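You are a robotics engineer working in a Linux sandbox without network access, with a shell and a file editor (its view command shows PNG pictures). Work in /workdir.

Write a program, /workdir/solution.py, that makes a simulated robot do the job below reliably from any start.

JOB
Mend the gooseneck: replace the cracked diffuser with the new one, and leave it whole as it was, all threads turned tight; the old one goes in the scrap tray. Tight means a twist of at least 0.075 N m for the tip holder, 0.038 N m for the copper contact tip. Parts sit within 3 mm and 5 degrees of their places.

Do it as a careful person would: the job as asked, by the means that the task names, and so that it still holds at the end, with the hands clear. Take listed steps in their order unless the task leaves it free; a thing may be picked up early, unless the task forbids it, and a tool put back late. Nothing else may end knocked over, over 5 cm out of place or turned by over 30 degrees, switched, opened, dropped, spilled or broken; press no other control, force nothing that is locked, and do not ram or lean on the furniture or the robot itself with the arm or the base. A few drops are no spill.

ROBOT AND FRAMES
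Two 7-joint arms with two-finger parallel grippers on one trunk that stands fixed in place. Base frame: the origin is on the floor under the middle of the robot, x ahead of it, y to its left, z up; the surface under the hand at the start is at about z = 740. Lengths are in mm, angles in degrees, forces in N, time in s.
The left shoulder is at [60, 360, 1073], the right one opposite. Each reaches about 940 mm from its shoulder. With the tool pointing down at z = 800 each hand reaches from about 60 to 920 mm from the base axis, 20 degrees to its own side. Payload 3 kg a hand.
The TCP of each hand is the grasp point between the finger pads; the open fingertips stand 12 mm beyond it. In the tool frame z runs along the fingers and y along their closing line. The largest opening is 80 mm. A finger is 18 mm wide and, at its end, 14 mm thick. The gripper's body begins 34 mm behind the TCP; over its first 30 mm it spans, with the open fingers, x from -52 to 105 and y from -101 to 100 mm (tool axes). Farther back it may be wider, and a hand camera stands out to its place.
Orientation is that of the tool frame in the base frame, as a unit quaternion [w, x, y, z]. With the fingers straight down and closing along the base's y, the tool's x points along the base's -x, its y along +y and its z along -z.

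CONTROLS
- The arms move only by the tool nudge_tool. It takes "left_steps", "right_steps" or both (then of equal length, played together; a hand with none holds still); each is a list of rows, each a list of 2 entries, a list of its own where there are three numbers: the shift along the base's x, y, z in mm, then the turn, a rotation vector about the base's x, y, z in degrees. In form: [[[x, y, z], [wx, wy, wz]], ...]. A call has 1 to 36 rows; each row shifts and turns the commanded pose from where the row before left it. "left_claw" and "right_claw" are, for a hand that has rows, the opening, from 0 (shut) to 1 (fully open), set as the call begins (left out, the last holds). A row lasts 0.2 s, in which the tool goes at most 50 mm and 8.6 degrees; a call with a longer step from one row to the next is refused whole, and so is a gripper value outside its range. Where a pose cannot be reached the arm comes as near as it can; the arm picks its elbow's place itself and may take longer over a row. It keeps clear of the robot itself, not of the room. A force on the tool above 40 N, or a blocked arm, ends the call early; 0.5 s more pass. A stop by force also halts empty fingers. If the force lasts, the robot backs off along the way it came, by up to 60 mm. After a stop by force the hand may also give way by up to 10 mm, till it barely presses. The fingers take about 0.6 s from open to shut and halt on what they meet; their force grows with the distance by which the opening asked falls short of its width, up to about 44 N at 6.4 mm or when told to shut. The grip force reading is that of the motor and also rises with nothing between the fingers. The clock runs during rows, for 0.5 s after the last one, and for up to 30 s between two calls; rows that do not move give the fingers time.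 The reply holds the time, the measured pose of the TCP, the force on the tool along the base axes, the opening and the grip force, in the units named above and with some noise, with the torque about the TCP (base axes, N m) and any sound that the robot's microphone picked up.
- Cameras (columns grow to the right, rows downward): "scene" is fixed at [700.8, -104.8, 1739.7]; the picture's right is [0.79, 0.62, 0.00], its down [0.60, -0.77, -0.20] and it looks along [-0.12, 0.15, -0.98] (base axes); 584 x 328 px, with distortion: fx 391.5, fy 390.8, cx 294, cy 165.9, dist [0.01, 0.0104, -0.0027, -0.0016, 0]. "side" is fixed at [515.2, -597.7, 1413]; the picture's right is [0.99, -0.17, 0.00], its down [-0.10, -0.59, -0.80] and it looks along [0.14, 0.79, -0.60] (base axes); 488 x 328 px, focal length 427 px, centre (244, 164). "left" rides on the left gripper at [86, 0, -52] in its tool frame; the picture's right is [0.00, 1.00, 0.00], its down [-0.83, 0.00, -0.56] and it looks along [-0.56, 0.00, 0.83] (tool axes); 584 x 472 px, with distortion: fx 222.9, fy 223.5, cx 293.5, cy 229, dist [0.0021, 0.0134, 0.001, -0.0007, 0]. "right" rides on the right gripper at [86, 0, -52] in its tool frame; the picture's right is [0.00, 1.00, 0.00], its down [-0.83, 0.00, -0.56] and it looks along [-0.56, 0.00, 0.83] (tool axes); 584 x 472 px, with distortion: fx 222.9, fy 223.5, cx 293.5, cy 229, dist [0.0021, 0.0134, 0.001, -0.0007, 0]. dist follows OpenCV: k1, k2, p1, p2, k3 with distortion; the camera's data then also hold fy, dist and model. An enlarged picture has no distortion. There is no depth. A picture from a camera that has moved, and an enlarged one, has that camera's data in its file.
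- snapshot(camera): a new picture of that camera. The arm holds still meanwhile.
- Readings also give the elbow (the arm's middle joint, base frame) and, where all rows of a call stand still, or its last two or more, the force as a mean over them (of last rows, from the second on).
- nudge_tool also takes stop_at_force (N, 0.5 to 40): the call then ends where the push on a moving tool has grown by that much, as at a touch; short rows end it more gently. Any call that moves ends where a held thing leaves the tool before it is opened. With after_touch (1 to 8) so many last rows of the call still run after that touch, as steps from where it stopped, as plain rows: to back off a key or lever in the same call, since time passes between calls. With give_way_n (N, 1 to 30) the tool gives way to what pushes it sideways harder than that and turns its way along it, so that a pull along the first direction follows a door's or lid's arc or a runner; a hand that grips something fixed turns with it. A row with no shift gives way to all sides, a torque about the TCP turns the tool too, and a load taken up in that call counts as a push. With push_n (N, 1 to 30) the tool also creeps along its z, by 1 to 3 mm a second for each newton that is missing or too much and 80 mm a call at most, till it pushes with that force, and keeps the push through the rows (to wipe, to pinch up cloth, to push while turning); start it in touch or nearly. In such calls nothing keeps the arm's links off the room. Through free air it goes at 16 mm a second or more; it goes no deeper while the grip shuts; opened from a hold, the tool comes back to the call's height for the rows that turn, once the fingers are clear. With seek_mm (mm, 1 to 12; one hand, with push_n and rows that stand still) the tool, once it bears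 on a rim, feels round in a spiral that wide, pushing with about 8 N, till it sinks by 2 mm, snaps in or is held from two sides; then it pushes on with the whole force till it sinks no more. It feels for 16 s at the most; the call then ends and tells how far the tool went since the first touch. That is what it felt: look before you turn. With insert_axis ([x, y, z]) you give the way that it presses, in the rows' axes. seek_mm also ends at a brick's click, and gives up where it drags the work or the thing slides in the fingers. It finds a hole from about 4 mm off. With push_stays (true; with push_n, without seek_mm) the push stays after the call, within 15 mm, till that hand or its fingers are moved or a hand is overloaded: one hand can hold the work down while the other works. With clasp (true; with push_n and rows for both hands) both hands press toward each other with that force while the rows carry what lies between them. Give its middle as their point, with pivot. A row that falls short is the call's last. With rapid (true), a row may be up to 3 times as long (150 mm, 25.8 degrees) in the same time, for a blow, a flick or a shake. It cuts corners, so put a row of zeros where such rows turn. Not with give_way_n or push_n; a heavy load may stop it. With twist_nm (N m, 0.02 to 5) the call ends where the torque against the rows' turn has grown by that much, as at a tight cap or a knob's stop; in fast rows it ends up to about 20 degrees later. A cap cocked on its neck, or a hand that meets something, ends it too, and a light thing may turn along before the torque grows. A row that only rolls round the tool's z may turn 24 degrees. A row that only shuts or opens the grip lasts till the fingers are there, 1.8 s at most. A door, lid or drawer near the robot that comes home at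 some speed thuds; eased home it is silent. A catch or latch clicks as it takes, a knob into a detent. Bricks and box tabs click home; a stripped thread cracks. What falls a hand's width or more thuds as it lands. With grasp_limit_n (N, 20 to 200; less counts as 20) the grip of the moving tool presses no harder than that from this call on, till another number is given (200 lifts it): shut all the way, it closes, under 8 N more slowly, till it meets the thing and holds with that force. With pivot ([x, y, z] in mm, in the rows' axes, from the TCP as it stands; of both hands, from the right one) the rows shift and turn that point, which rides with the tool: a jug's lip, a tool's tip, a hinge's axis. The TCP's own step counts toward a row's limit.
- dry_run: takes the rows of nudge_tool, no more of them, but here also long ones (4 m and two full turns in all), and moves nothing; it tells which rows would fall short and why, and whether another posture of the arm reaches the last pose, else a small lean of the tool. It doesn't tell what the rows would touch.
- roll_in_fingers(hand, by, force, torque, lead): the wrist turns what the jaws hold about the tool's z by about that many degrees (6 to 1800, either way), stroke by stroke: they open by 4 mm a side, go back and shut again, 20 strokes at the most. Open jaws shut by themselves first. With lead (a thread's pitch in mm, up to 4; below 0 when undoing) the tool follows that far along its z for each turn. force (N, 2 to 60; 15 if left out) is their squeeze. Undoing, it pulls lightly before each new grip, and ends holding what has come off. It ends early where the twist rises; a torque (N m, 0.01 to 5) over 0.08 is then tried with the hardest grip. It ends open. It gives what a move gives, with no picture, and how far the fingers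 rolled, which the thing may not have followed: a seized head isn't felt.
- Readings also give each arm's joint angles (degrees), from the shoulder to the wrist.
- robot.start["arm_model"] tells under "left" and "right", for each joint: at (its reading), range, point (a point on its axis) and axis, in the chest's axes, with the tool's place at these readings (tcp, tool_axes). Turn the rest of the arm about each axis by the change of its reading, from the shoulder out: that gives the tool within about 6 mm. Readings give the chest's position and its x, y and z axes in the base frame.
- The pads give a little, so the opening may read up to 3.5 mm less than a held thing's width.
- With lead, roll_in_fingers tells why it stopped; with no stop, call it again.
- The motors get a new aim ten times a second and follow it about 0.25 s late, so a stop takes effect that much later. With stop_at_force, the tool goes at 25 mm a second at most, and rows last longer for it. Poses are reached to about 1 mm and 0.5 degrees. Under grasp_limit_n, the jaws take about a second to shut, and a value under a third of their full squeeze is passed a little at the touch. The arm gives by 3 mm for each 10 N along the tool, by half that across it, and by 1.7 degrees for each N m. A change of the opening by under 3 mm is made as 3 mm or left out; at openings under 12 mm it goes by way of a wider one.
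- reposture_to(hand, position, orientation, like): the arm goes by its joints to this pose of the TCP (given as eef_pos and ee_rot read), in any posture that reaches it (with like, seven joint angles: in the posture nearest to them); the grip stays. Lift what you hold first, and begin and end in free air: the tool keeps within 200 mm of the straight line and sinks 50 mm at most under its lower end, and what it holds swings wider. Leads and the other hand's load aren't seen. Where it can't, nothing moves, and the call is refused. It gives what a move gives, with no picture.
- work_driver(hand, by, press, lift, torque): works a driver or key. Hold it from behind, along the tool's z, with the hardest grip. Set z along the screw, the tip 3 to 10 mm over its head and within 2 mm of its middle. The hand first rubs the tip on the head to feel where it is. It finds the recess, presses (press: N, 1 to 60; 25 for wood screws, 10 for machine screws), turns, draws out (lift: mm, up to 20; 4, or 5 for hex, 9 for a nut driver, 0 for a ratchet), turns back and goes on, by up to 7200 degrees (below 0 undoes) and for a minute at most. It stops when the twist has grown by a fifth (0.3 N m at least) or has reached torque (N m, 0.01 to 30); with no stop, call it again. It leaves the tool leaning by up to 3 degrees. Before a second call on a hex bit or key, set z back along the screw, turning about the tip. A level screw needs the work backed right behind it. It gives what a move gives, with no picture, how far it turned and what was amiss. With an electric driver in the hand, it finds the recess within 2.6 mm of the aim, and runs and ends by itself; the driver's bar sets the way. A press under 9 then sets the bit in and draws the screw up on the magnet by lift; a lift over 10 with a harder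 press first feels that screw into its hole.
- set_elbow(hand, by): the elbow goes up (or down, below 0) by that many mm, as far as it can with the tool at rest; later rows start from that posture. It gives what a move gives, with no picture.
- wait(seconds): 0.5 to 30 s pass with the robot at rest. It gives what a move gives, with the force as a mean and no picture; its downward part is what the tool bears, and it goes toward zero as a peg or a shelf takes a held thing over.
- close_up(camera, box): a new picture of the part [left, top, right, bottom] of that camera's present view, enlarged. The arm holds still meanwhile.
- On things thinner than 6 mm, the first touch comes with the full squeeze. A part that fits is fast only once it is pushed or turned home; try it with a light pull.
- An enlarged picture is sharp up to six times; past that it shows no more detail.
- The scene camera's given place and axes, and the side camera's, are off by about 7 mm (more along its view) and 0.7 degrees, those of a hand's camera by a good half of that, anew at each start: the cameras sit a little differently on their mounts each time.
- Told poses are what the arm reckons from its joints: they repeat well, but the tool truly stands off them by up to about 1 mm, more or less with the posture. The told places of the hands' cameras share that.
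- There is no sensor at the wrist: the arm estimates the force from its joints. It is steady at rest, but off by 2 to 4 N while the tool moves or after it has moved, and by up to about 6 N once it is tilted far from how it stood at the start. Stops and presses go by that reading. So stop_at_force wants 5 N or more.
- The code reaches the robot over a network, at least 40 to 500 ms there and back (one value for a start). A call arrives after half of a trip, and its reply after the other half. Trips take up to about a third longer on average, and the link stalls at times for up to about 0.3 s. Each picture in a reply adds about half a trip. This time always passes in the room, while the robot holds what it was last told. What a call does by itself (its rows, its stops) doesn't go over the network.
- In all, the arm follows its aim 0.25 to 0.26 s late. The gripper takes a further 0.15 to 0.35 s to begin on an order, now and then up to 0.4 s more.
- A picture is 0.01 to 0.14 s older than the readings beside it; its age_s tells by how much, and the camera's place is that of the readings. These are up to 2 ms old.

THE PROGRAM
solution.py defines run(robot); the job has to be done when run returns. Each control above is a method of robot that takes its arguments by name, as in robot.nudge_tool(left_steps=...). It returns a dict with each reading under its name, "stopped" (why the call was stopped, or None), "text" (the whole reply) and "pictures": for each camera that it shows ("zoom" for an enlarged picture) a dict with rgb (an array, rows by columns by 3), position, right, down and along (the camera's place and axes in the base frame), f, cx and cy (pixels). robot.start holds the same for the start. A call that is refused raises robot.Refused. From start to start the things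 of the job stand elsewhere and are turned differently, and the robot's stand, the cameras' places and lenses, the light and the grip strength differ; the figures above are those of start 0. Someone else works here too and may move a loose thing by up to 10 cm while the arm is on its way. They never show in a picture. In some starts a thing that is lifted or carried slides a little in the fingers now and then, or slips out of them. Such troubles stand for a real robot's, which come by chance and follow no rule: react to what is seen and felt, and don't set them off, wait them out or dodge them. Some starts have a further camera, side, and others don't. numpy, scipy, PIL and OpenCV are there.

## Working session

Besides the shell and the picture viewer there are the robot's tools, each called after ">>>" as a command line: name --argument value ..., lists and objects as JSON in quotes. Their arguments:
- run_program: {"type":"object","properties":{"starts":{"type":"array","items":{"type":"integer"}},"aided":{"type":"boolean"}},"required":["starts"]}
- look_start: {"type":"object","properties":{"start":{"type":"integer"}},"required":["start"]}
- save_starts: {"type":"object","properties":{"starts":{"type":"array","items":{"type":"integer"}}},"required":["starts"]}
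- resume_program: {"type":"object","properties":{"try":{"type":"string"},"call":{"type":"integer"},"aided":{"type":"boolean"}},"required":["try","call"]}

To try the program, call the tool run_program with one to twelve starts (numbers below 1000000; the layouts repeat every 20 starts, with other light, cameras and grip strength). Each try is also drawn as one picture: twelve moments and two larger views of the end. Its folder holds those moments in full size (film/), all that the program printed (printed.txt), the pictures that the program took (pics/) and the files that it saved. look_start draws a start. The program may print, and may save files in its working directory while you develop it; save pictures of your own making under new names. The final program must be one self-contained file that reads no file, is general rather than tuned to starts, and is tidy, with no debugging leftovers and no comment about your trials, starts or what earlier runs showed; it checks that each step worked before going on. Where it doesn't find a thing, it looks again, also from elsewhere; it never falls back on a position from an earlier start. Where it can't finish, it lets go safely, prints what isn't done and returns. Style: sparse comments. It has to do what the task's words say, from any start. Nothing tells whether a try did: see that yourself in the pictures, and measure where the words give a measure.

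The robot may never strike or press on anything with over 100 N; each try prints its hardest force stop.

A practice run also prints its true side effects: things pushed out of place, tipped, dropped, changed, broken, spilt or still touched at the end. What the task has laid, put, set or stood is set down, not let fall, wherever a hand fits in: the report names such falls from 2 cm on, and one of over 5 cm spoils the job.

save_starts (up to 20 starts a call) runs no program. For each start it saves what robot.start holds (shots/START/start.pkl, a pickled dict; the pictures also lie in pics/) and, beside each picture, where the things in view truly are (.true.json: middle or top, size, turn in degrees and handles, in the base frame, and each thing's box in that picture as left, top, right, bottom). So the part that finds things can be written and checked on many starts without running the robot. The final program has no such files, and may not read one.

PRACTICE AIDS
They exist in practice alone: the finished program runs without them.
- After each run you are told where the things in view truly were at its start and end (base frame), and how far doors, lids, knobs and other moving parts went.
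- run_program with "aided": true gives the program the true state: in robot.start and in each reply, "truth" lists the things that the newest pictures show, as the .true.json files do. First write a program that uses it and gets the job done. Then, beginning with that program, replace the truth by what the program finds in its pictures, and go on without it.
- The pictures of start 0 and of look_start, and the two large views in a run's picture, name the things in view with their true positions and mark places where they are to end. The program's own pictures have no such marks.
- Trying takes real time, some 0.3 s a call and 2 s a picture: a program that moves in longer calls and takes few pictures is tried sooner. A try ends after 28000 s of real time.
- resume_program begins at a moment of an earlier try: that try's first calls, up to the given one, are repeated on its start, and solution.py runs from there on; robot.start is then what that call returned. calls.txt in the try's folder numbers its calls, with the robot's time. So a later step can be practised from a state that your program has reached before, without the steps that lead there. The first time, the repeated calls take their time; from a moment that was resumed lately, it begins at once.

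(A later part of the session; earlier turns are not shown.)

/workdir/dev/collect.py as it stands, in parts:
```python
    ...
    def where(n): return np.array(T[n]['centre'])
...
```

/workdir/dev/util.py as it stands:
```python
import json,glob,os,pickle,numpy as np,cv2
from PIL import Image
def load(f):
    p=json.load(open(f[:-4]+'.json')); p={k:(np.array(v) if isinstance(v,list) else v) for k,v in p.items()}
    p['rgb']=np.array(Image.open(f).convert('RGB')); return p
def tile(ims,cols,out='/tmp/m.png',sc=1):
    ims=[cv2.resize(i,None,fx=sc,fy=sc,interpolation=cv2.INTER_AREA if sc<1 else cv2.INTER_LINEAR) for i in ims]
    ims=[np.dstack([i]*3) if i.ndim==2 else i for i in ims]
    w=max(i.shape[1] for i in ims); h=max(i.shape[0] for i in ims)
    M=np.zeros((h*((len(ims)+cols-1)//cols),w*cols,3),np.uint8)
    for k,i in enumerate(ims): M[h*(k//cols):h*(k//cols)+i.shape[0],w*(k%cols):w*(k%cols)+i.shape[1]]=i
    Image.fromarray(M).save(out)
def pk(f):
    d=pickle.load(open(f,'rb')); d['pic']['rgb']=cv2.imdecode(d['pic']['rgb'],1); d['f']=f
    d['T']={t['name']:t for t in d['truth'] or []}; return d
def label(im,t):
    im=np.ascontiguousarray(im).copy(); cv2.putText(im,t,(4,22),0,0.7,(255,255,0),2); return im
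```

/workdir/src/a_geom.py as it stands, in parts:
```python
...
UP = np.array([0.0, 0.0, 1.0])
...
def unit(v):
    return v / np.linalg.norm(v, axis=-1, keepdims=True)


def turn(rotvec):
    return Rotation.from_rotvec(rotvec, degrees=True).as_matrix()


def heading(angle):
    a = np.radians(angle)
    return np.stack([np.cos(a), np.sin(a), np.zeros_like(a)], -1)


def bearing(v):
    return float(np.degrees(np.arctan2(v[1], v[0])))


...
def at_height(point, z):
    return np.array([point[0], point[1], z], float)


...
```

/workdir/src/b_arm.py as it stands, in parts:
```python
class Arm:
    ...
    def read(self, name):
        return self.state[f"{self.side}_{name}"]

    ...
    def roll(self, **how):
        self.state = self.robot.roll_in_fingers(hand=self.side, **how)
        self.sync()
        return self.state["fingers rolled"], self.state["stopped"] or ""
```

View /tmp/m1.png

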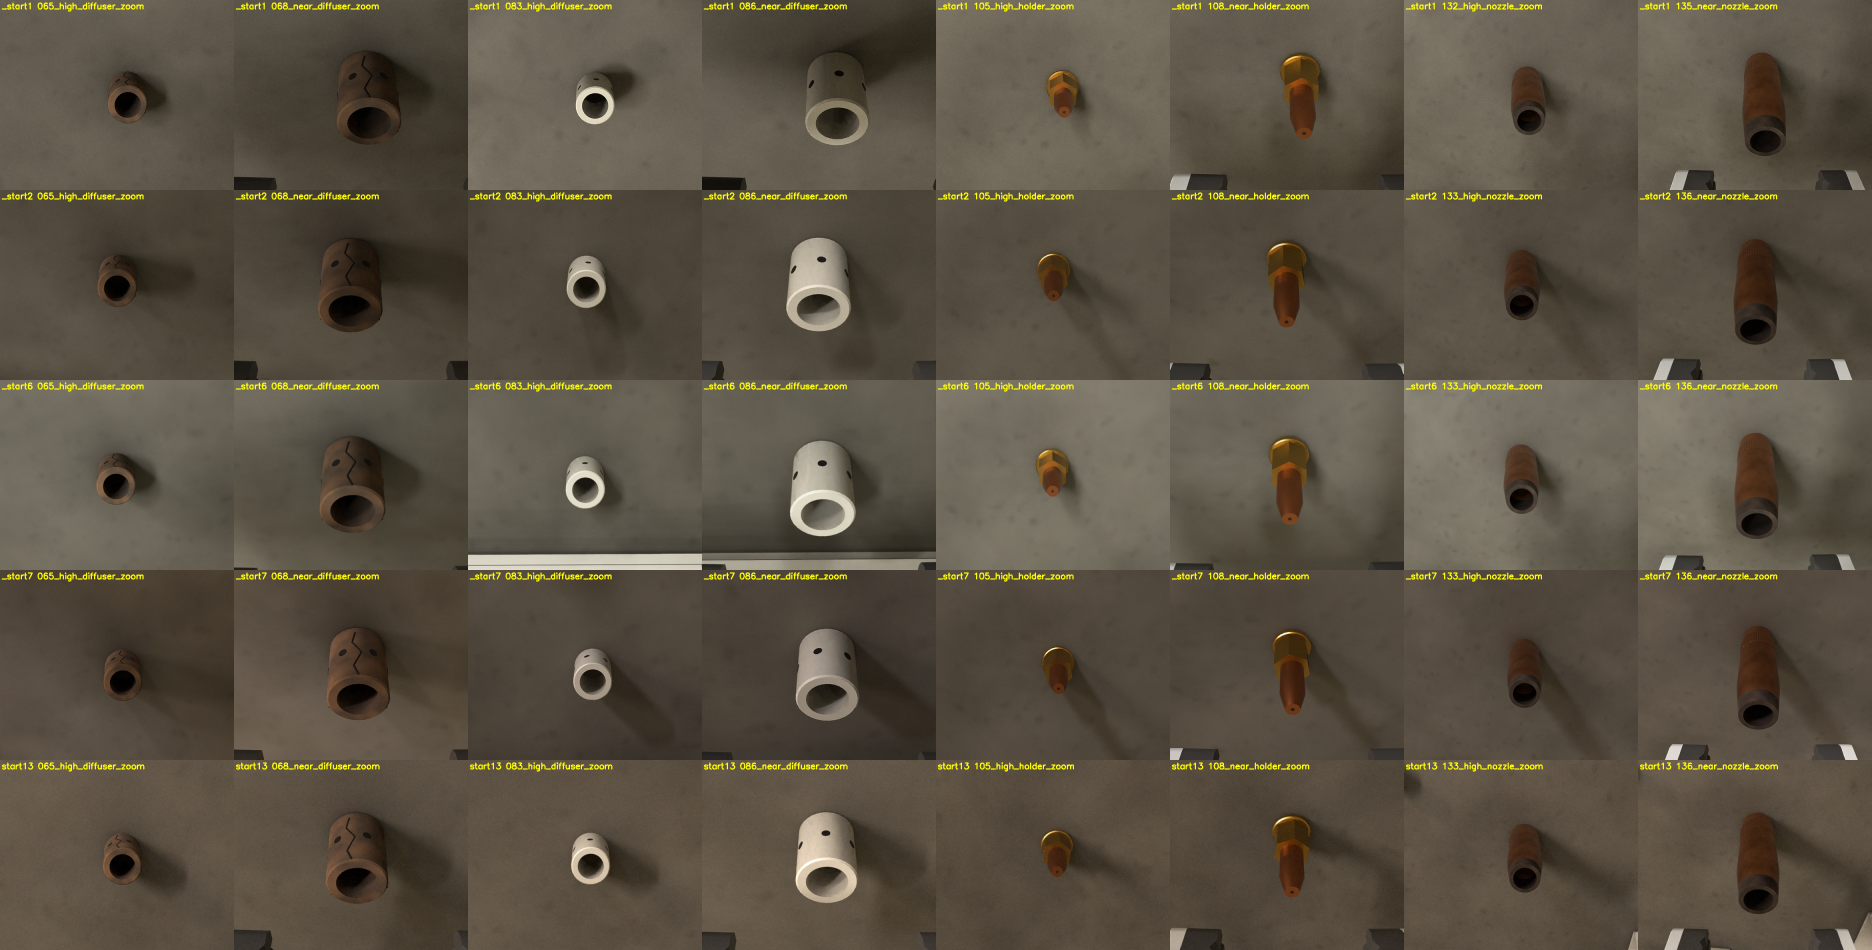

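View /tmp/m2.png

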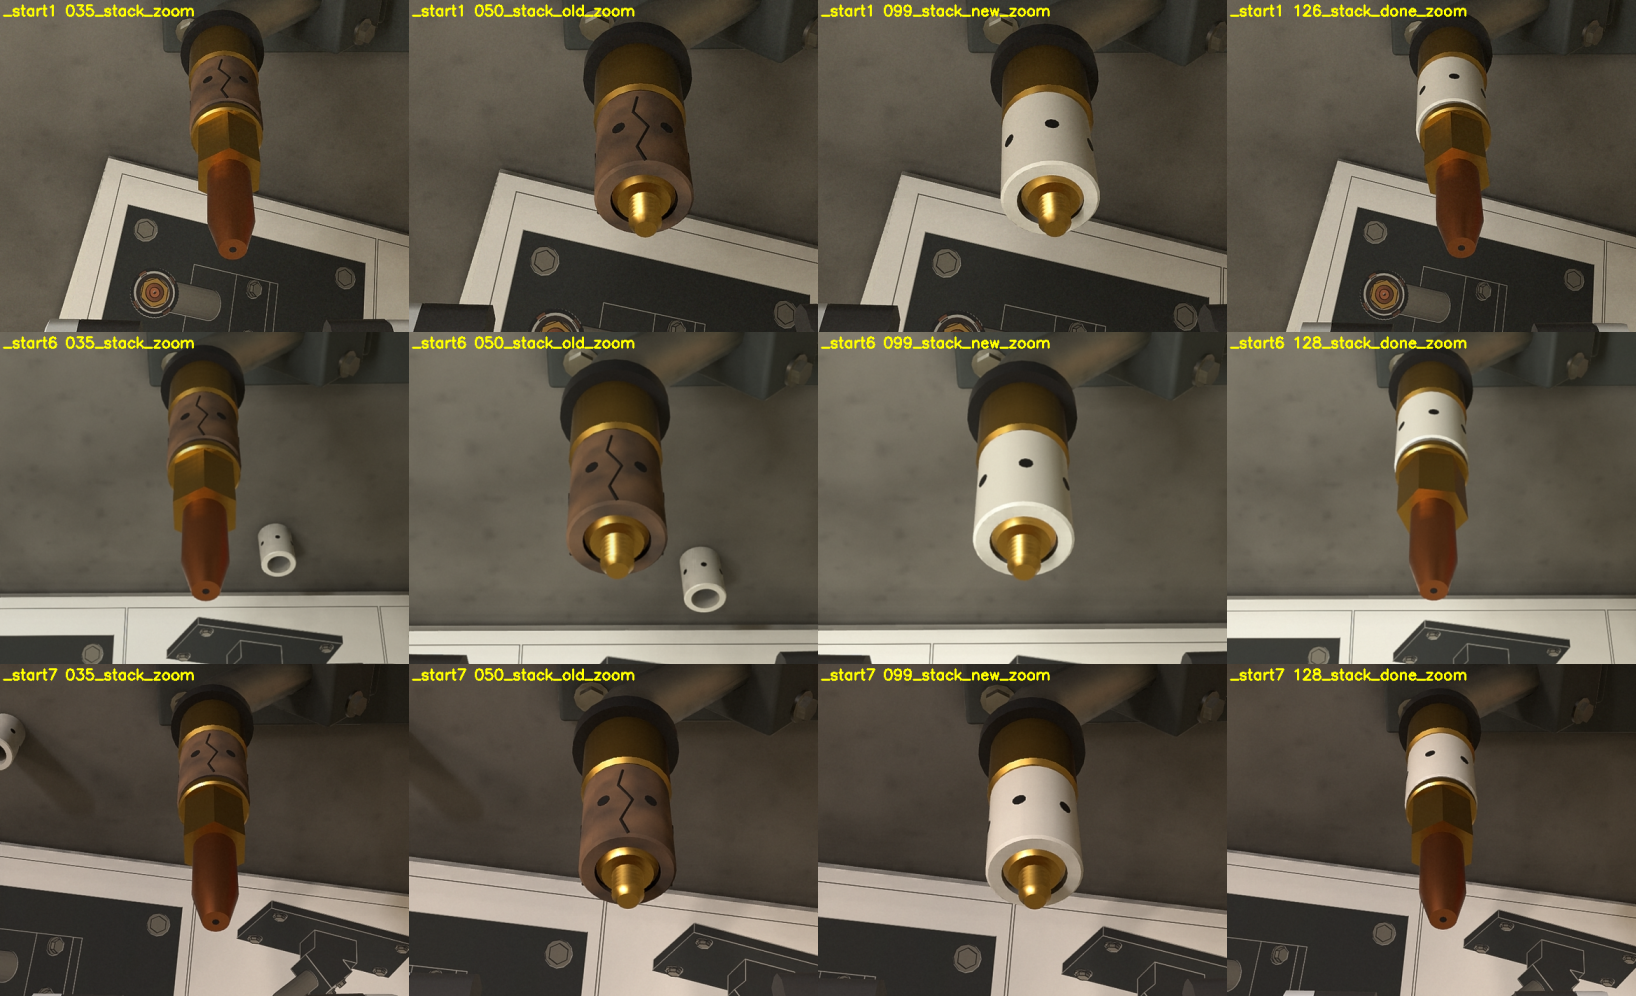

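```bash
cd /workdir; tail -n 14 runs/017_start9/log.txt | cut -c1-420; grep -h held runs/01[67]*/log.txt | grep -v nudg | grep -v roll | tr '\n' ' '; python - <<'E'
import sys; sys.path.insert(0,'dev')
from util import *
d=pk('runs/017_start2/d/008_cal_zoom.pk'); print({k:v for k,v in d['pic'].items() if k!='rgb'}); print(d['truth']); print(d['state'])
d=pk('runs/017_start2/d/007_cal_right.pk'); print({k:v for k,v in d['pic'].items() if k!='rgb'})
E
```

```text
  29 t38 nudg r  [659.9, -319.9, 808.6] y-0.0 p0.3 F[-0.7, -0.2, -1.4] w25.5 g42 
  30 t40 nudg r {'stop_at_force': 5} [659.9, -320.2, 798.2] y-0.1 p0.2 F[0.9, 0.9, 0.8] w25.5 g42 stopped in row 5 (right hand): TOUCH; 
  31 t41 nudg r {'right_claw': 0.56} [659.9, -320.1, 798.2] y-0.1 p0.2 F[1.02, 0.93, 0.75] w44.4 g0 
  32 t43 nudg r  [660.4, -319.9, 960.4] y-0.1 p0.1 F[0.6, -1.0, -1.2] w44.4 g0 
  33 t46 nudg r {'right_claw': 0.38} [660.1, -59.9, 955.1] y-0.1 p0.3 F[0.5, -0.2, 0.8] w29.7 g0 
  36 t48 nudg r  [660.1, -60.1, 895.2] y-0.1 p0.3 F[0.4, 0.0, 1.2] w29.7 g0 
  37 t115 roll r {'by': -1800, 'lead': -1, 'force': 25} [659.8, -58.4, 898.9] y-119.7 p0.3 F[0.62, -1.15, 0.17] w22.8 g0 fingers rolled: -960.0
  38 t160 roll r {'by': -1800, 'lead': -1, 'force': 25} [659.6, -57.9, 906.5] y-119.8 p0.7 F[1.9, 0.6, -0.9] w13.6 g26 fingers rolled: -540.0 | stopped: it has come off its thread and is still held
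  39 t161 nudg r {'right_claw': 0.0} [659.6, -57.9, 906.5] y-119.8 p0.7 F[1.94, 0.53, -0.97] w13.6 g26 
  40 t163 nudg r  [660.3, -60.6, 940.8] y-119.7 p0.1 F[0.3, -1.2, -0.3] w0.0 g31 heard: thud | stopped in row 4 (right hand): the held thing left the tool; the commanded pose is now the measured one
TROUBLE the part left the fingers
  41 t164 nudg r  [659.7, -60.5, 1000.2] y-119.7 p0.1 F[1.8, -0.3, -1.8] w0.0 g32 
  42 t171 nudg r {'right_claw': 1.0} [538.7, -118.7, 1058.9] y-0.1 p0.1 F[0.6, 0.9, -1.6] w79.4 g0 
{'new diffuser': ([531.0, -268.0, 752.0], 0), 'copper contact tip': ([674.0, -103.0, 746.0], 98), 'copper gas nozzle': ([660.0, -321.0, 782.0], 0), 'scrap tray inside': (None, None), 'scrap tray': ([680.0, 210.0, 755.0], 0), 'gooseneck leaflet': ([995.0, 69.0, 873.0], 0), 'spare parts carton': ([840.0, -390.0, 755.0], 0), 'tip holder': ([679.0, -119.0, 748.0], 98), 'cracked diffuser': ([660.0, -60.0, 867.0], 0)}
held [  0.   -0.2 -15.7] 0 held [ 0.3 -1.3 -7. ] 1 held [ 0.6 -1.2 -5.1] 0 held [-0.1 -0.6 -3.7] 0 held [-0.3  0.  -3.7] 0 held [-0.6 -0.7 -4. ] 0 held [ 0.2 -1.1 -7. ] 0 held [ 0.2 -0.8 -6.3] 0 held [ -0.3  -1.2 -16. ] 1 held [  0.2  -0.8 -15.6] 1 held [  0.5   0.  -16.8] 0 held [ 0.2  0.  -7.6] 1 held [-1.1  0.2 -3.4] 0 held [-0.1  0.1 -4.2] 0 held [ 0.2  0.5 -3.7] 0 held [ 0.4 -0.3 -4.9] 0 held [ 0.9  0.2 -6.5] 0 held [-1.3  0.  -6.8] 0 held [  0.    0.  -15.7] 0 held [ -0.7   0.1 -15.6] 0 held [  0.    0.2 -17.4] 0 held [ 0.6  0.3 -7.9] 1 held [ 0.1 -0.1 -4. ] 0 held [ 1.1 -1.3 -3.6] 1 held [ 0.7 -0.3 -3.6] 0 held [ 1.4 -0.2 -3.8] 0 held [ 0.8 -1.1 -6.8] 0 held [-1.3 -1.2 -7.4] 0 held [  0.4  -0.7 -16.1] 0 held [  0.3  -0.7 -16.3] 0 held [  0.1   0.1 -16.2] 1 held [ 0.1 -0.4 -8.2] 0 held [-0.1 -0.5 -5.8] 0 held [ 0.1 -0.2 -3.9] 0 held [ 0.1  0.  -4.6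] 0 held [ 0.6 -0.4 -5.1] 0 held [-0.3 -0.2 -6.5] 0 held [ 0.6  0.  -5.9] 0 held [  0.1  -0.5 -15.9] 0 held [  0.9  -0.5 -15.6] 0 held [  0.    0.7 -17.2] 1 held [ 0.3  0.1 -7. ] 1 held [ 0.7  0.5 -4.3] 0 held [ 0.1 -0.1 -3.9] 0 held [ 0.3  0.2 -4.2] 0 held [ 1.3  0.2 -4.4] 0 held [ 0.4 -0.1 -6.7] 0 held [ 1.1 -0.2 -6.1] 0 held [ -0.2   0.4 -16. ] 0 held [ -0.6   0.5 -16.4] 0 held [  0.2   0.8 -17. ] 0 held [-0.6  0.1 -7. ] 1 held [ 0.2 -0.1 -3.2] 0 held [ 1.  -0.8 -4. ] 0 held [ 0.1  0.3 -3.7] 0 held [-0.5 -0.3 -4.2] 0 held [ 0.2  0.6 -7. ] 0 held [-0.8  0.2 -8.9] 0 held [ -0.1   0.1 -16.3] 0 held [  0.2   0.9 -16.6] 0 held [  0.5  -0.4 -15.8] 0 {'position': array([ 573.6,  -60.4, 1062. ]), 'right': array([-6.0e-04,  1.0e+00,  2.1e-03]), 'down': array([ 8.271e-01, -7.000e-04,  5.621e-01]), 'along': array([ 0.5621,  0.002 , -0.8271]), 'f': 1326.4, 'cx': 294.8, 'cy': 308.8, 'age_s': 0.073}
[{'name': 'new diffuser', 'centre': [790.0, -61.0, 752.0], 'size': [19.0, 19.0, 24.0], 'yaw': 135.0, 'tilt': 0, 'foot_top_z': [740.0, 763.0]}, {'name': 'copper contact tip', 'centre': [660.0, -60.0, 906.0], 'size': [10.0, 10.0, 29.0], 'yaw': -90.0, 'tilt': 0, 'foot_top_z': [891.0, 920.0]}, {'name': 'copper gas nozzle', 'centre': [660.0, -60.0, 879.0], 'size': [26.0, 26.0, 84.0], 'yaw': -90.0, 'tilt': 0, 'foot_top_z': [837.0, 921.0]}, {'name': 'scrap tray inside', 'top': [680.0, 210.0, 744.0], 'size': [124.0, 84.0], 'yaw': -90.0}, {'name': 'scrap tray', 'centre': [680.0, 210.0, 755.0], 'size': [140.0, 100.0, 30.0], 'yaw': -90.0, 'tilt': 0, 'foot_top_z': [740.0, 770.0]}, {'name': 'gooseneck leaflet', 'centre': [1022.0, -32.0, 873.0], 'size': [420.0, 193.0, 265.0], 'yaw': -89.0, 'tilt': 0, 'foot_top_z': [740.0, 1005.0]}]
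{'stopped': None, 'clock': 6.8, 'left_eef_pos': [480.2, 430.2, 1130.5], 'left_ee_rot': [0.0, 0.0, 1.0, 0.0], 'left_force': [1.0, -1.6, 0.0], 'left_moment': [0.13, -0.03, -0.06], 'left_grip_width': 80.0, 'left_gripper_force': 0.0, 'left_joint angles': [-2.2, -23.7, -6.4, 134.1, -2.7, 69.4, -7.1], 'left_elbow': [8.1, 367.0, 1395.0], 'right_eef_pos': [660.1, -59.8, 1009.6], 'right_ee_rot': [-0.001, -0.001, 1.0, -0.001], 'right_force': [-0.8, 1.0, 0.1], 'right_moment': [-0.14, -0.32, 0.08], 'right_grip_width': 60.1, 'right_gripper_force': 0.1, 'right_joint angles': [14.7, 25.2, 14.0, 93.7, -6.7, 62.1, 30.5], 'right_elbow': [255.1, -288.0, 1324.9], "right joints allow a turn about the tool's z of": [90.0, -260.0], 'chest position': [-0.2, 0.0, 1073.0], 'chest axes': [[1.0, 0.0001, 0.0001], [-0.0001, 1.0, 0.0], [-0.0001, 0.0, 1.0]]}
{'position': array([ 573.7,  -60.2, 1061.9]), 'right': array([-0.001 ,  1.    ,  0.0016]), 'down': array([ 8.276e-01, -1.000e-04,  5.613e-01]), 'along': array([ 0.5613,  0.0018, -0.8276]), 'f': 222.9, 'cx': 293.5, 'cy': 229.0, 'fy': 223.5, 'dist': array([ 0.0021,  0.0134,  0.001 , -0.0007,  0.    ]), 'model': 'radial', 'age_s': 0.08}
```

```bash
cd /workdir; cat > src/d_sight.py <<'E'


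class View:
    """An undistorted picture with its camera; mount corrects the camera's told place."""

    def __init__(self, picture, mount=None):
        self.rgb, self.f = picture["rgb"], picture["f"]
        self.centre = np.array([picture["cx"], picture["cy"]])
        if picture.get("dist") is not None:
            lens = np.array([[self.f, 0, picture["cx"]], [0, self.f, picture["cy"]], [0, 0, 1]])
            told = lens.copy()
            told[1, 1] = picture.get("fy", self.f)
            maps = cv2.initUndistortRectifyMap(told, np.array(picture["dist"]), None, lens,
                                               self.rgb.shape[1::-1], cv2.CV_32FC1)
            self.rgb = cv2.remap(self.rgb, *maps, cv2.INTER_LINEAR, borderMode=cv2.BORDER_REPLICATE)
        self.size = np.array(self.rgb.shape[1::-1])
        self.told = np.array(picture["position"], float), np.column_stack([picture[k] for k in ("right", "down", "along")])
        self.remount(np.zeros(6) if mount is None else mount)
        log = np.log(self.rgb.astype(np.float32) + 16)
        self.tones = np.dstack([log.mean(2), 2 * (log[..., 0] - log[..., 1]), 2 * (log[..., 1] - log[..., 2])])

    def remount(self, mount):
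        pos, axes = self.told
        self.eye, self.axes = pos + axes @ mount[:3], axes @ turn(mount[3:])
        return self

    def depth(self, points):
        return (points - self.eye) @ self.axes[:, 2]

    def project(self, points):
        local = (points - self.eye) @ self.axes
        return local[..., :2] / np.maximum(local[..., 2:], 1) * self.f + self.centre

    def shows(self, pixels, margin=0):
        return np.all((pixels >= margin) & (pixels <= self.size - 1 - margin), -1)

    def ray(self, pixels):
        flat = (np.asarray(pixels, float) - self.centre) / self.f
        return np.concatenate([flat, np.ones_like(flat[..., :1])], -1) @ self.axes.T

    def on_level(self, pixels, z):
        ray = self.ray(pixels)
        return self.eye + ray * (z - self.eye[2]) / np.minimum(ray[..., 2:], -1e-3)


def sample(image, pixels):
    flat = pixels.reshape(-1, pixels.shape[-2], 2).astype(np.float32)
    values = cv2.remap(image, flat, None, cv2.INTER_LINEAR, borderMode=cv2.BORDER_REPLICATE)
    return values.reshape(pixels.shape[:-1] + image.shape[2:])


def across(axis):
    first = unit(np.cross(axis, [1.0, 0, 0] if abs(axis[0]) < 0.7 else [0, 1.0, 0]))
    return first, np.cross(axis, first)


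class Shape:
    """A turned part: its outline and the rings that show as edges, each as (radius, height)."""

    def __init__(self, outline, rings, bore=0.0, facets=(0, 0)):
        self.outline, self.rings, self.bore, self.facets = np.array(outline, float), rings, bore, facets
        self.radius, self.length = self.outline.max(0)

    def radius_at(self, height):
        return np.interp(height, self.outline[:, 1], self.outline[:, 0], left=0, right=0)

    def contour(self, foot, axis, eye, step=1.0):
        """The visible edge points and their tangents."""
        frame = np.array([*across(axis), axis])
        eye = frame @ (eye - foot)
        points, tangents = [], []
        for radius, height in self.rings:
            angles = np.linspace(0, 360, max(12, int(2 * np.pi * radius / step)), endpoint=False)
            points.append(radius * heading(angles) + height * UP)
            tangents.append(heading(angles + 90))
        for (r0, h0), (r1, h1) in zip(self.outline, self.outline[1:]):
            if h1 - h0 < 1.5 or self.facets[0] < (h0 + h1) / 2 < self.facets[1]:
                continue
            slope = (r1 - r0) / (h1 - h0)
            graze = (r0 + slope * (eye[2] - h0)) / max(np.hypot(*eye[:2]), 1e-6)
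            heights = np.arange(h0 + step / 2, h1, step)[:, None]
            for side in (-1, 1) if abs(graze) < 1 else ():
                out = heading(bearing(eye) + side * np.degrees(np.arccos(graze)))
                points.append((r0 + slope * (heights - h0)) * out + heights * UP)
                tangents.append(np.tile(unit(slope * out + UP), (len(heights), 1)))
        points, tangents = np.vstack(points), np.vstack(tangents)
        path = points[:, None] + unit(eye - points)[:, None] * np.geomspace(0.3, 90, 28)[:, None]
        spread = np.hypot(path[..., 0], path[..., 1])
        seen = ~np.any((spread < self.radius_at(path[..., 2]) - 0.06) & (spread > self.bore + 0.06), 1)
        return foot + points[seen] @ frame, tangents[seen] @ frame


def image_normals(view, points, tangents):
    pixels = view.project(points)
    along = unit(view.project(points + 0.05 * tangents) - pixels)
    return pixels, along[:, ::-1] * [1, -1]


class EdgeMaps:
    """Edge strength by direction at half size, to slide contours over a picture."""
    BINS = 12

    def __init__(self, view):
        self.view = view
        tones = cv2.GaussianBlur(cv2.resize(view.tones, None, fx=0.5, fy=0.5, interpolation=cv2.INTER_AREA), (0, 0), 0.9)
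        dx, dy = (cv2.Sobel(tones, -1, a, 1 - a, scale=0.125) for a in (1, 0))
        angles = np.pi * np.arange(self.BINS) / self.BINS
        slopes = np.array([np.linalg.norm(dx * np.float32(np.cos(a)) + dy * np.float32(np.sin(a)), axis=2) for a in angles])
        pure = np.maximum(slopes - 1.5 * np.roll(slopes, self.BINS // 2, 0), 0)
        self.maps = [cv2.GaussianBlur(m / (m + 0.03), (0, 0), 1.0) for m in pure]

    def slide(self, pixels, normals, reach):
        """The best score and the shift in pixels, within reach, that gives it."""
        half = int(min(reach, self.view.size.max() * 0.6) / 2) + 1
        total = np.zeros((2 * half + 1,) * 2, np.float32)
        bins = np.round(np.arctan2(normals[:, 1], normals[:, 0]) / np.pi * self.BINS).astype(int) % self.BINS
        for (x, y), k in zip(np.round((pixels - 0.5) / 2).astype(int) - half, bins):
            part = self.maps[k][max(y, 0):max(y + 2 * half + 1, 0), max(x, 0):max(x + 2 * half + 1, 0)]
            total[max(-y, 0):max(-y, 0) + part.shape[0], max(-x, 0):max(-x, 0) + part.shape[1]] += part
        _, best, _, at = cv2.minMaxLoc(total)
        return best / len(pixels), 2.0 * (np.array(at) - half)


def nearest_edges(tones, pixels, normals, spread):
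    """For each point, the distance along its normal to the likeliest edge, and that edge's clarity."""
    steps = np.arange(-np.ceil(2.5 * spread) - 2, np.ceil(2.5 * spread) + 2.1, 0.5)
    lines = pixels[:, None] + normals[:, None] * steps[:, None]
    sideways = normals[:, None, ::-1] * [1.5, -1.5]
    profile = sum(sample(tones, lines + k * sideways) for k in (-1, 0, 1)) / 3
    strength = np.linalg.norm(profile[:, 4:] - profile[:, :-4], axis=2) / 2
    before, here, after = strength[:, :-2], strength[:, 1:-1], strength[:, 2:]
    clarity = np.where((here > before) & (here >= after), here ** 2 / (here ** 2 + 0.018 ** 2), 0)
    best = np.arange(len(pixels)), np.argmax(clarity * np.exp(-0.5 * (steps[3:-3] / spread) ** 2), 1)
    fine = 0.25 * (after - before)[best] / np.maximum((2 * here - before - after)[best], 1e-6)
    return steps[3:-3][best[1]] + np.clip(fine, -0.25, 0.25), clarity[best]


def refine(view, shape, foot, axis, freedoms, hidden=None, spreads=(5, 4, 3, 2, 1.5, 1.2)):
    """Fits a shape's contour to the picture.

    Each freedom is a shift in mm and a turn in degrees about the middle, as large as is likely.
    Returns the foot, the axis and the share of the contour that lies on an edge.
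    """
    tones = cv2.GaussianBlur(view.tones, (0, 0), 0.9)
    shifts, turns = np.array(freedoms, float).transpose(1, 0, 2)
    start, start_axis = foot + axis * shape.length / 2, axis
    middle, amounts, share = start, np.zeros(len(shifts)), 0.0
    step = max(0.4, 4 * view.depth(start) / view.f)
    for spread in spreads:
        points, tangents = shape.contour(foot, axis, view.eye, step)
        keep = view.shows(view.project(points), 4) & (True if hidden is None else ~hidden(points))
        if keep.sum() < 12:
            return foot, axis, 0.0
        points = points[keep]
        pixels, normals = image_normals(view, points, tangents[keep])
        gaps, clarity = nearest_edges(tones, pixels, normals, spread)
        motions = shifts[:, None] + np.cross(np.radians(turns)[:, None], points - middle)
        slopes = ((view.project(points + 0.01 * motions) - pixels) * normals).sum(-1).T / 0.01
        change = np.zeros_like(amounts)
        for _ in range(5):
            weights = 0.3 * clarity / (1 + ((gaps - slopes @ change) / (0.6 * spread)) ** 2) ** 2
            change = np.linalg.solve(slopes.T * weights @ slopes + np.eye(len(amounts)), slopes.T @ (weights * gaps) - amounts)
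        amounts += change
        middle, axis = start + amounts @ shifts, turn(amounts @ turns) @ start_axis
        foot = middle - axis * shape.length / 2
        share = float(np.mean(clarity * np.exp(-0.5 * ((gaps - slopes @ change) / 1.5) ** 2)))
    return foot, axis, share


def slides(directions, size):
    return [(size * np.asarray(d, float), np.zeros(3)) for d in directions]


def swings(directions, size):
    return [(np.zeros(3), size * np.asarray(d, float)) for d in directions]


LEVEL = np.eye(3)[:2]
DIFFUSER = Shape([(9, 0), (9.5, 0.5), (9.5, 23), (9, 23.5)], [(9.5, 0.5), (9.5, 23), (6.5, 23.5), (6.5, 0)], 6.5)
HOLDER = Shape([(9, 0), (9, 2), (7.5, 2.01), (7.5, 18), (5, 18.01), (5, 33), (2.8, 41)],
               [(9, 0), (9, 2), (5, 18), (2.8, 41), (0.7, 41)], facets=(2, 18))
NOZZLE = Shape([(12.5, 0), (12.5, 62), (10.75, 84)], [(12.5, 0), (11.3, 76), (10.75, 84), (8, 84)], 8.0)
TIP_FACE = Shape([(2.8, -0.1), (2.8, 0)], [(2.8, 0), (0.7, 0)])
NOZZLE_MOUTH = Shape([(10.75, -0.1), (10.75, 0)], [(10.75, 1), (8, 1), (2.8, 0), (0.7, 0)])
E
cat > dev/lib.py <<'E'
import sys; sys.path.insert(0,'dev')
from util import *
for f in sorted(glob.glob('src/[a-e]_*.py')): exec(open(f).read())
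RUNS=['016_start1']+['017_start%d'%i for i in (2,5,6,7,9,13)]
def draw(view,shape,foot,axis,col=(0,255,0),im=None,hidden=None,sc=1):
    im=cv2.resize(view.rgb,None,fx=sc,fy=sc,interpolation=cv2.INTER_CUBIC) if im is None else im
    p,t=shape.contour(foot,axis,view.eye,0.8)
    if hidden is not None: p=p[~hidden(p)]
    for u in view.project(p): cv2.circle(im,tuple(np.round((u+0.5)*sc-0.5).astype(int).tolist()),0,col,2 if sc>1 else 1)
    return im
def pose(d,side='right'):
    w,x,y,z=d['state'][side+'_ee_rot']; return np.array(d['state'][side+'_eef_pos']),Rotation.from_quat([x,y,z,w]).as_matrix()
np.set_printoptions(precision=2,suppress=True,linewidth=170)
E
cat > dev/t_cal.py <<'E'
exec(open('dev/lib.py').read())
import time
ims=[]; M={}
for r in RUNS:
    ds=[pk(f) for f in sorted(glob.glob(f'runs/{r}/d/*_cal_zoom.pk'))]
    A=at_height(ds[0]['T']['copper gas nozzle']['centre'],920); vs=[];px=[];sh=[]
    for d in ds:
        v=View(d['pic']); t=time.time()
        p,tg=NOZZLE_MOUTH.contour(A,UP,v.eye,1.0); s,shift=EdgeMaps(v).slide(*image_normals(v,p,tg),200)
        g=v.on_level(v.project(A)+shift,920)
        f,a,q=refine(v,TIP_FACE,g,UP,slides(LEVEL,2)+slides([unit(g-v.eye)],3))
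        vs.append(v); px.append(v.project(f)); sh.append((round(s,2),round(q,2)))
        ims.append(draw(v,NOZZLE_MOUTH,f,UP)[150:400,170:470])
    def res(x): return np.r_[np.concatenate([(v.remount(x[3:]).project(x[:3])-u)*v.depth(x[:3])/v.f/0.1 for v,u in zip(vs,px)]),x[3:6]/4,x[6:]/0.5]
    o=least_squares(res,np.r_[A,np.zeros(6)]); M[r]=o.x
    print(r,o.x[:3]-A,o.x[3:],res(o.x)[:10]*0.1,np.min(sh,0), np.sqrt(np.diag(np.linalg.inv(o.jac.T@o.jac))))
pickle.dump(M,open('/tmp/M.pk','wb')); tile(ims[:20],5)
E
python dev/t_cal.py
```

```text
016_start1 [ 0.03  1.04 -0.15] [-5.39 -1.39 -0.59 -0.2   0.41  0.15] [ 0.03  0.01  0.1  -0.01 -0.14 -0.01 -0.    0.01  0.    0.  ] [0.53 0.96] [0.11 0.09 0.42 0.35 0.57 0.75 0.15 0.14 0.37]
017_start2 [-0.16  0.35  0.88] [ 1.16 -0.46  1.84 -0.54 -0.28  0.01] [-0.01  0.02 -0.02 -0.03  0.05  0.   -0.01 -0.01  0.    0.01] [0.57 0.93] [0.11 0.09 0.42 0.34 0.56 0.75 0.15 0.14 0.38]
017_start5 [0.42 0.69 0.21] [ 0.68  3.24  2.38 -0.19  0.43  0.08] [ 0.03  0.    0.14  0.   -0.18 -0.    0.01 -0.   -0.   -0.  ] [0.59 0.95] [0.11 0.09 0.41 0.33 0.54 0.78 0.15 0.14 0.37]
017_start6 [-1.03 -0.5   1.29] [-0.46 -2.55 -1.68 -0.07  0.06  0.33] [ 0.02  0.    0.1  -0.02 -0.09  0.   -0.04 -0.03  0.01  0.04] [0.62 0.58] [0.11 0.09 0.44 0.36 0.6  0.75 0.15 0.14 0.38]
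017_start7 [0.24 0.35 1.75] [-1.3  -0.38 -3.15  0.51 -0.19  0.07] [ 0.   -0.02  0.07  0.02 -0.06 -0.01 -0.01 -0.01  0.    0.01] [0.45 0.93] [0.11 0.09 0.42 0.35 0.58 0.78 0.15 0.14 0.37]
017_start9 [-0.91  1.31  0.01] [-2.28  2.42 -3.38 -0.1   0.48 -0.15] [ 0.   -0.   -0.2  -0.01  0.17  0.    0.01  0.05  0.01 -0.04] [0.42 0.92] [0.12 0.1  0.41 0.34 0.54 0.81 0.14 0.14 0.38]
017_start13 [ 0.57 -0.    0.9 ] [-1.54  0.26 -2.22  0.01 -0.22  0.25] [-0.   -0.    0.02 -0.    0.01 -0.   -0.03 -0.03  0.    0.04] [0.4  0.93] [0.1  0.09 0.42 0.35 0.58 0.79 0.15 0.14 0.37]
```

View /tmp/m.png

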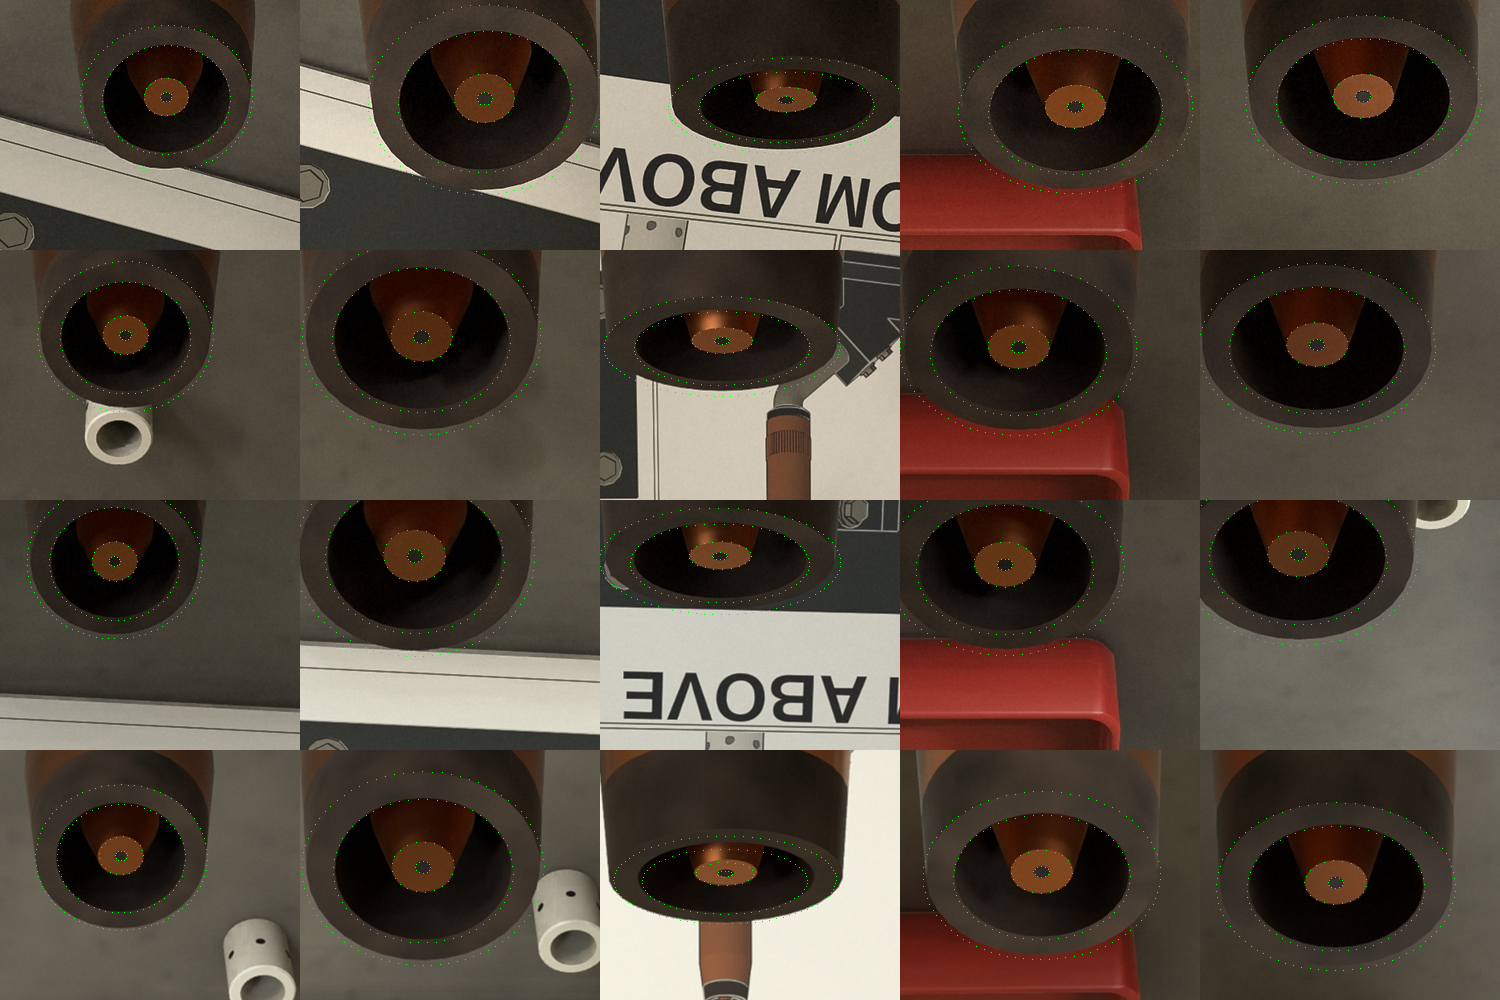

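```bash
cd /workdir; cat > dev/t_ov.py <<'E'
exec(open('dev/lib.py').read())
M=pickle.load(open('/tmp/M.pk','rb'))
ims=[]
for r,f,name,shape in [('017_start6','094_held_diffuser','new diffuser',DIFFUSER),('017_start6','086_near_diffuser','new diffuser',DIFFUSER),('017_start6','042_held_holder','tip holder',HOLDER),('017_start6','108_near_holder','tip holder',HOLDER),('017_start2','027_held_nozzle','copper gas nozzle',NOZZLE),('017_start6','136_near_nozzle','copper gas nozzle',NOZZLE)]:
    d=pk(f'runs/{r}/d/{f}_zoom.pk'); v=View(d['pic'],M[r][3:]); t=d['T'][name]
    A=at_height(d['T'].get('copper gas nozzle',t)['centre'],920)
    foot=at_height(t['centre'],t['foot_top_z'][0])
    p,tg=shape.contour(foot,UP,v.eye,1.0); s,shift=EdgeMaps(v).slide(*image_normals(v,p,tg),30)
    mid=foot+UP*shape.length/2
    foot=foot+v.on_level(v.project(mid)+shift,mid[2])-mid
    fo,ax,q=refine(v,shape,foot,UP,slides(np.eye(3),2)+swings(LEVEL,1))
    print(f,s,q,fo,ax,t)
    im=draw(v,shape,fo,ax,sc=2); c=v.project(fo+ax*shape.length/2)*2; x0=int(np.clip(c[0]-300,0,1168-600))
    ims.append(np.clip(im[:,x0:x0+600]*1.3,0,255).astype(np.uint8))
tile(ims,3)
E
python dev/t_ov.py
```

```text
094_held_diffuser 0.4619378981247447 0.5141295112847684 [ 663.24 -160.21  910.63] [-0.01 -0.    1.  ] {'name': 'new diffuser', 'centre': [661.0, -160.0, 921.0], 'size': [19.0, 19.0, 24.0], 'yaw': -119.0, 'tilt': 0, 'foot_top_z': [910.0, 933.0]}
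086_near_diffuser 0.6727764802820543 0.9144978814987519 [ 803.22 -119.61  742.8 ] [0. 0. 1.] {'name': 'new diffuser', 'centre': [804.0, -120.0, 752.0], 'size': [19.0, 19.0, 24.0], 'yaw': -120.0, 'tilt': 0, 'foot_top_z': [740.0, 763.0]}
042_held_holder 0.5368685988906008 0.4865524035457537 [ 659.53 -163.04  924.47] [-0.02  0.01  1.  ] {'name': 'tip holder', 'centre': [661.0, -160.0, 933.0], 'size': [18.0, 18.0, 18.0], 'yaw': -30.0, 'tilt': 1, 'foot_top_z': [924.0, 943.0]}
108_near_holder 0.7626515141239872 0.7789010185182219 [ 661.13 -419.84  740.96] [-0.01  0.    1.  ] {'name': 'tip holder', 'centre': [661.0, -420.0, 749.0], 'size': [18.0, 18.0, 18.0], 'yaw': -91.0, 'tilt': 0, 'foot_top_z': [740.0, 758.0]}
027_held_nozzle 0.6402657287942488 0.7714581030965331 [660.5  -59.93 932.53] [ 0.01 -0.    1.  ] {'name': 'copper gas nozzle', 'centre': [660.0, -60.0, 975.0], 'size': [26.0, 26.0, 84.0], 'yaw': -90.0, 'tilt': 0, 'foot_top_z': [933.0, 1018.0]}
136_near_nozzle 0.6709144269916373 0.806252886223777 [ 508.07 -360.01  741.7 ] [0.01 0.   1.  ] {'name': 'copper gas nozzle', 'centre': [511.0, -360.0, 782.0], 'size': [26.0, 26.0, 84.0], 'yaw': -90.0, 'tilt': 0, 'foot_top_z': [740.0, 824.0]}
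```

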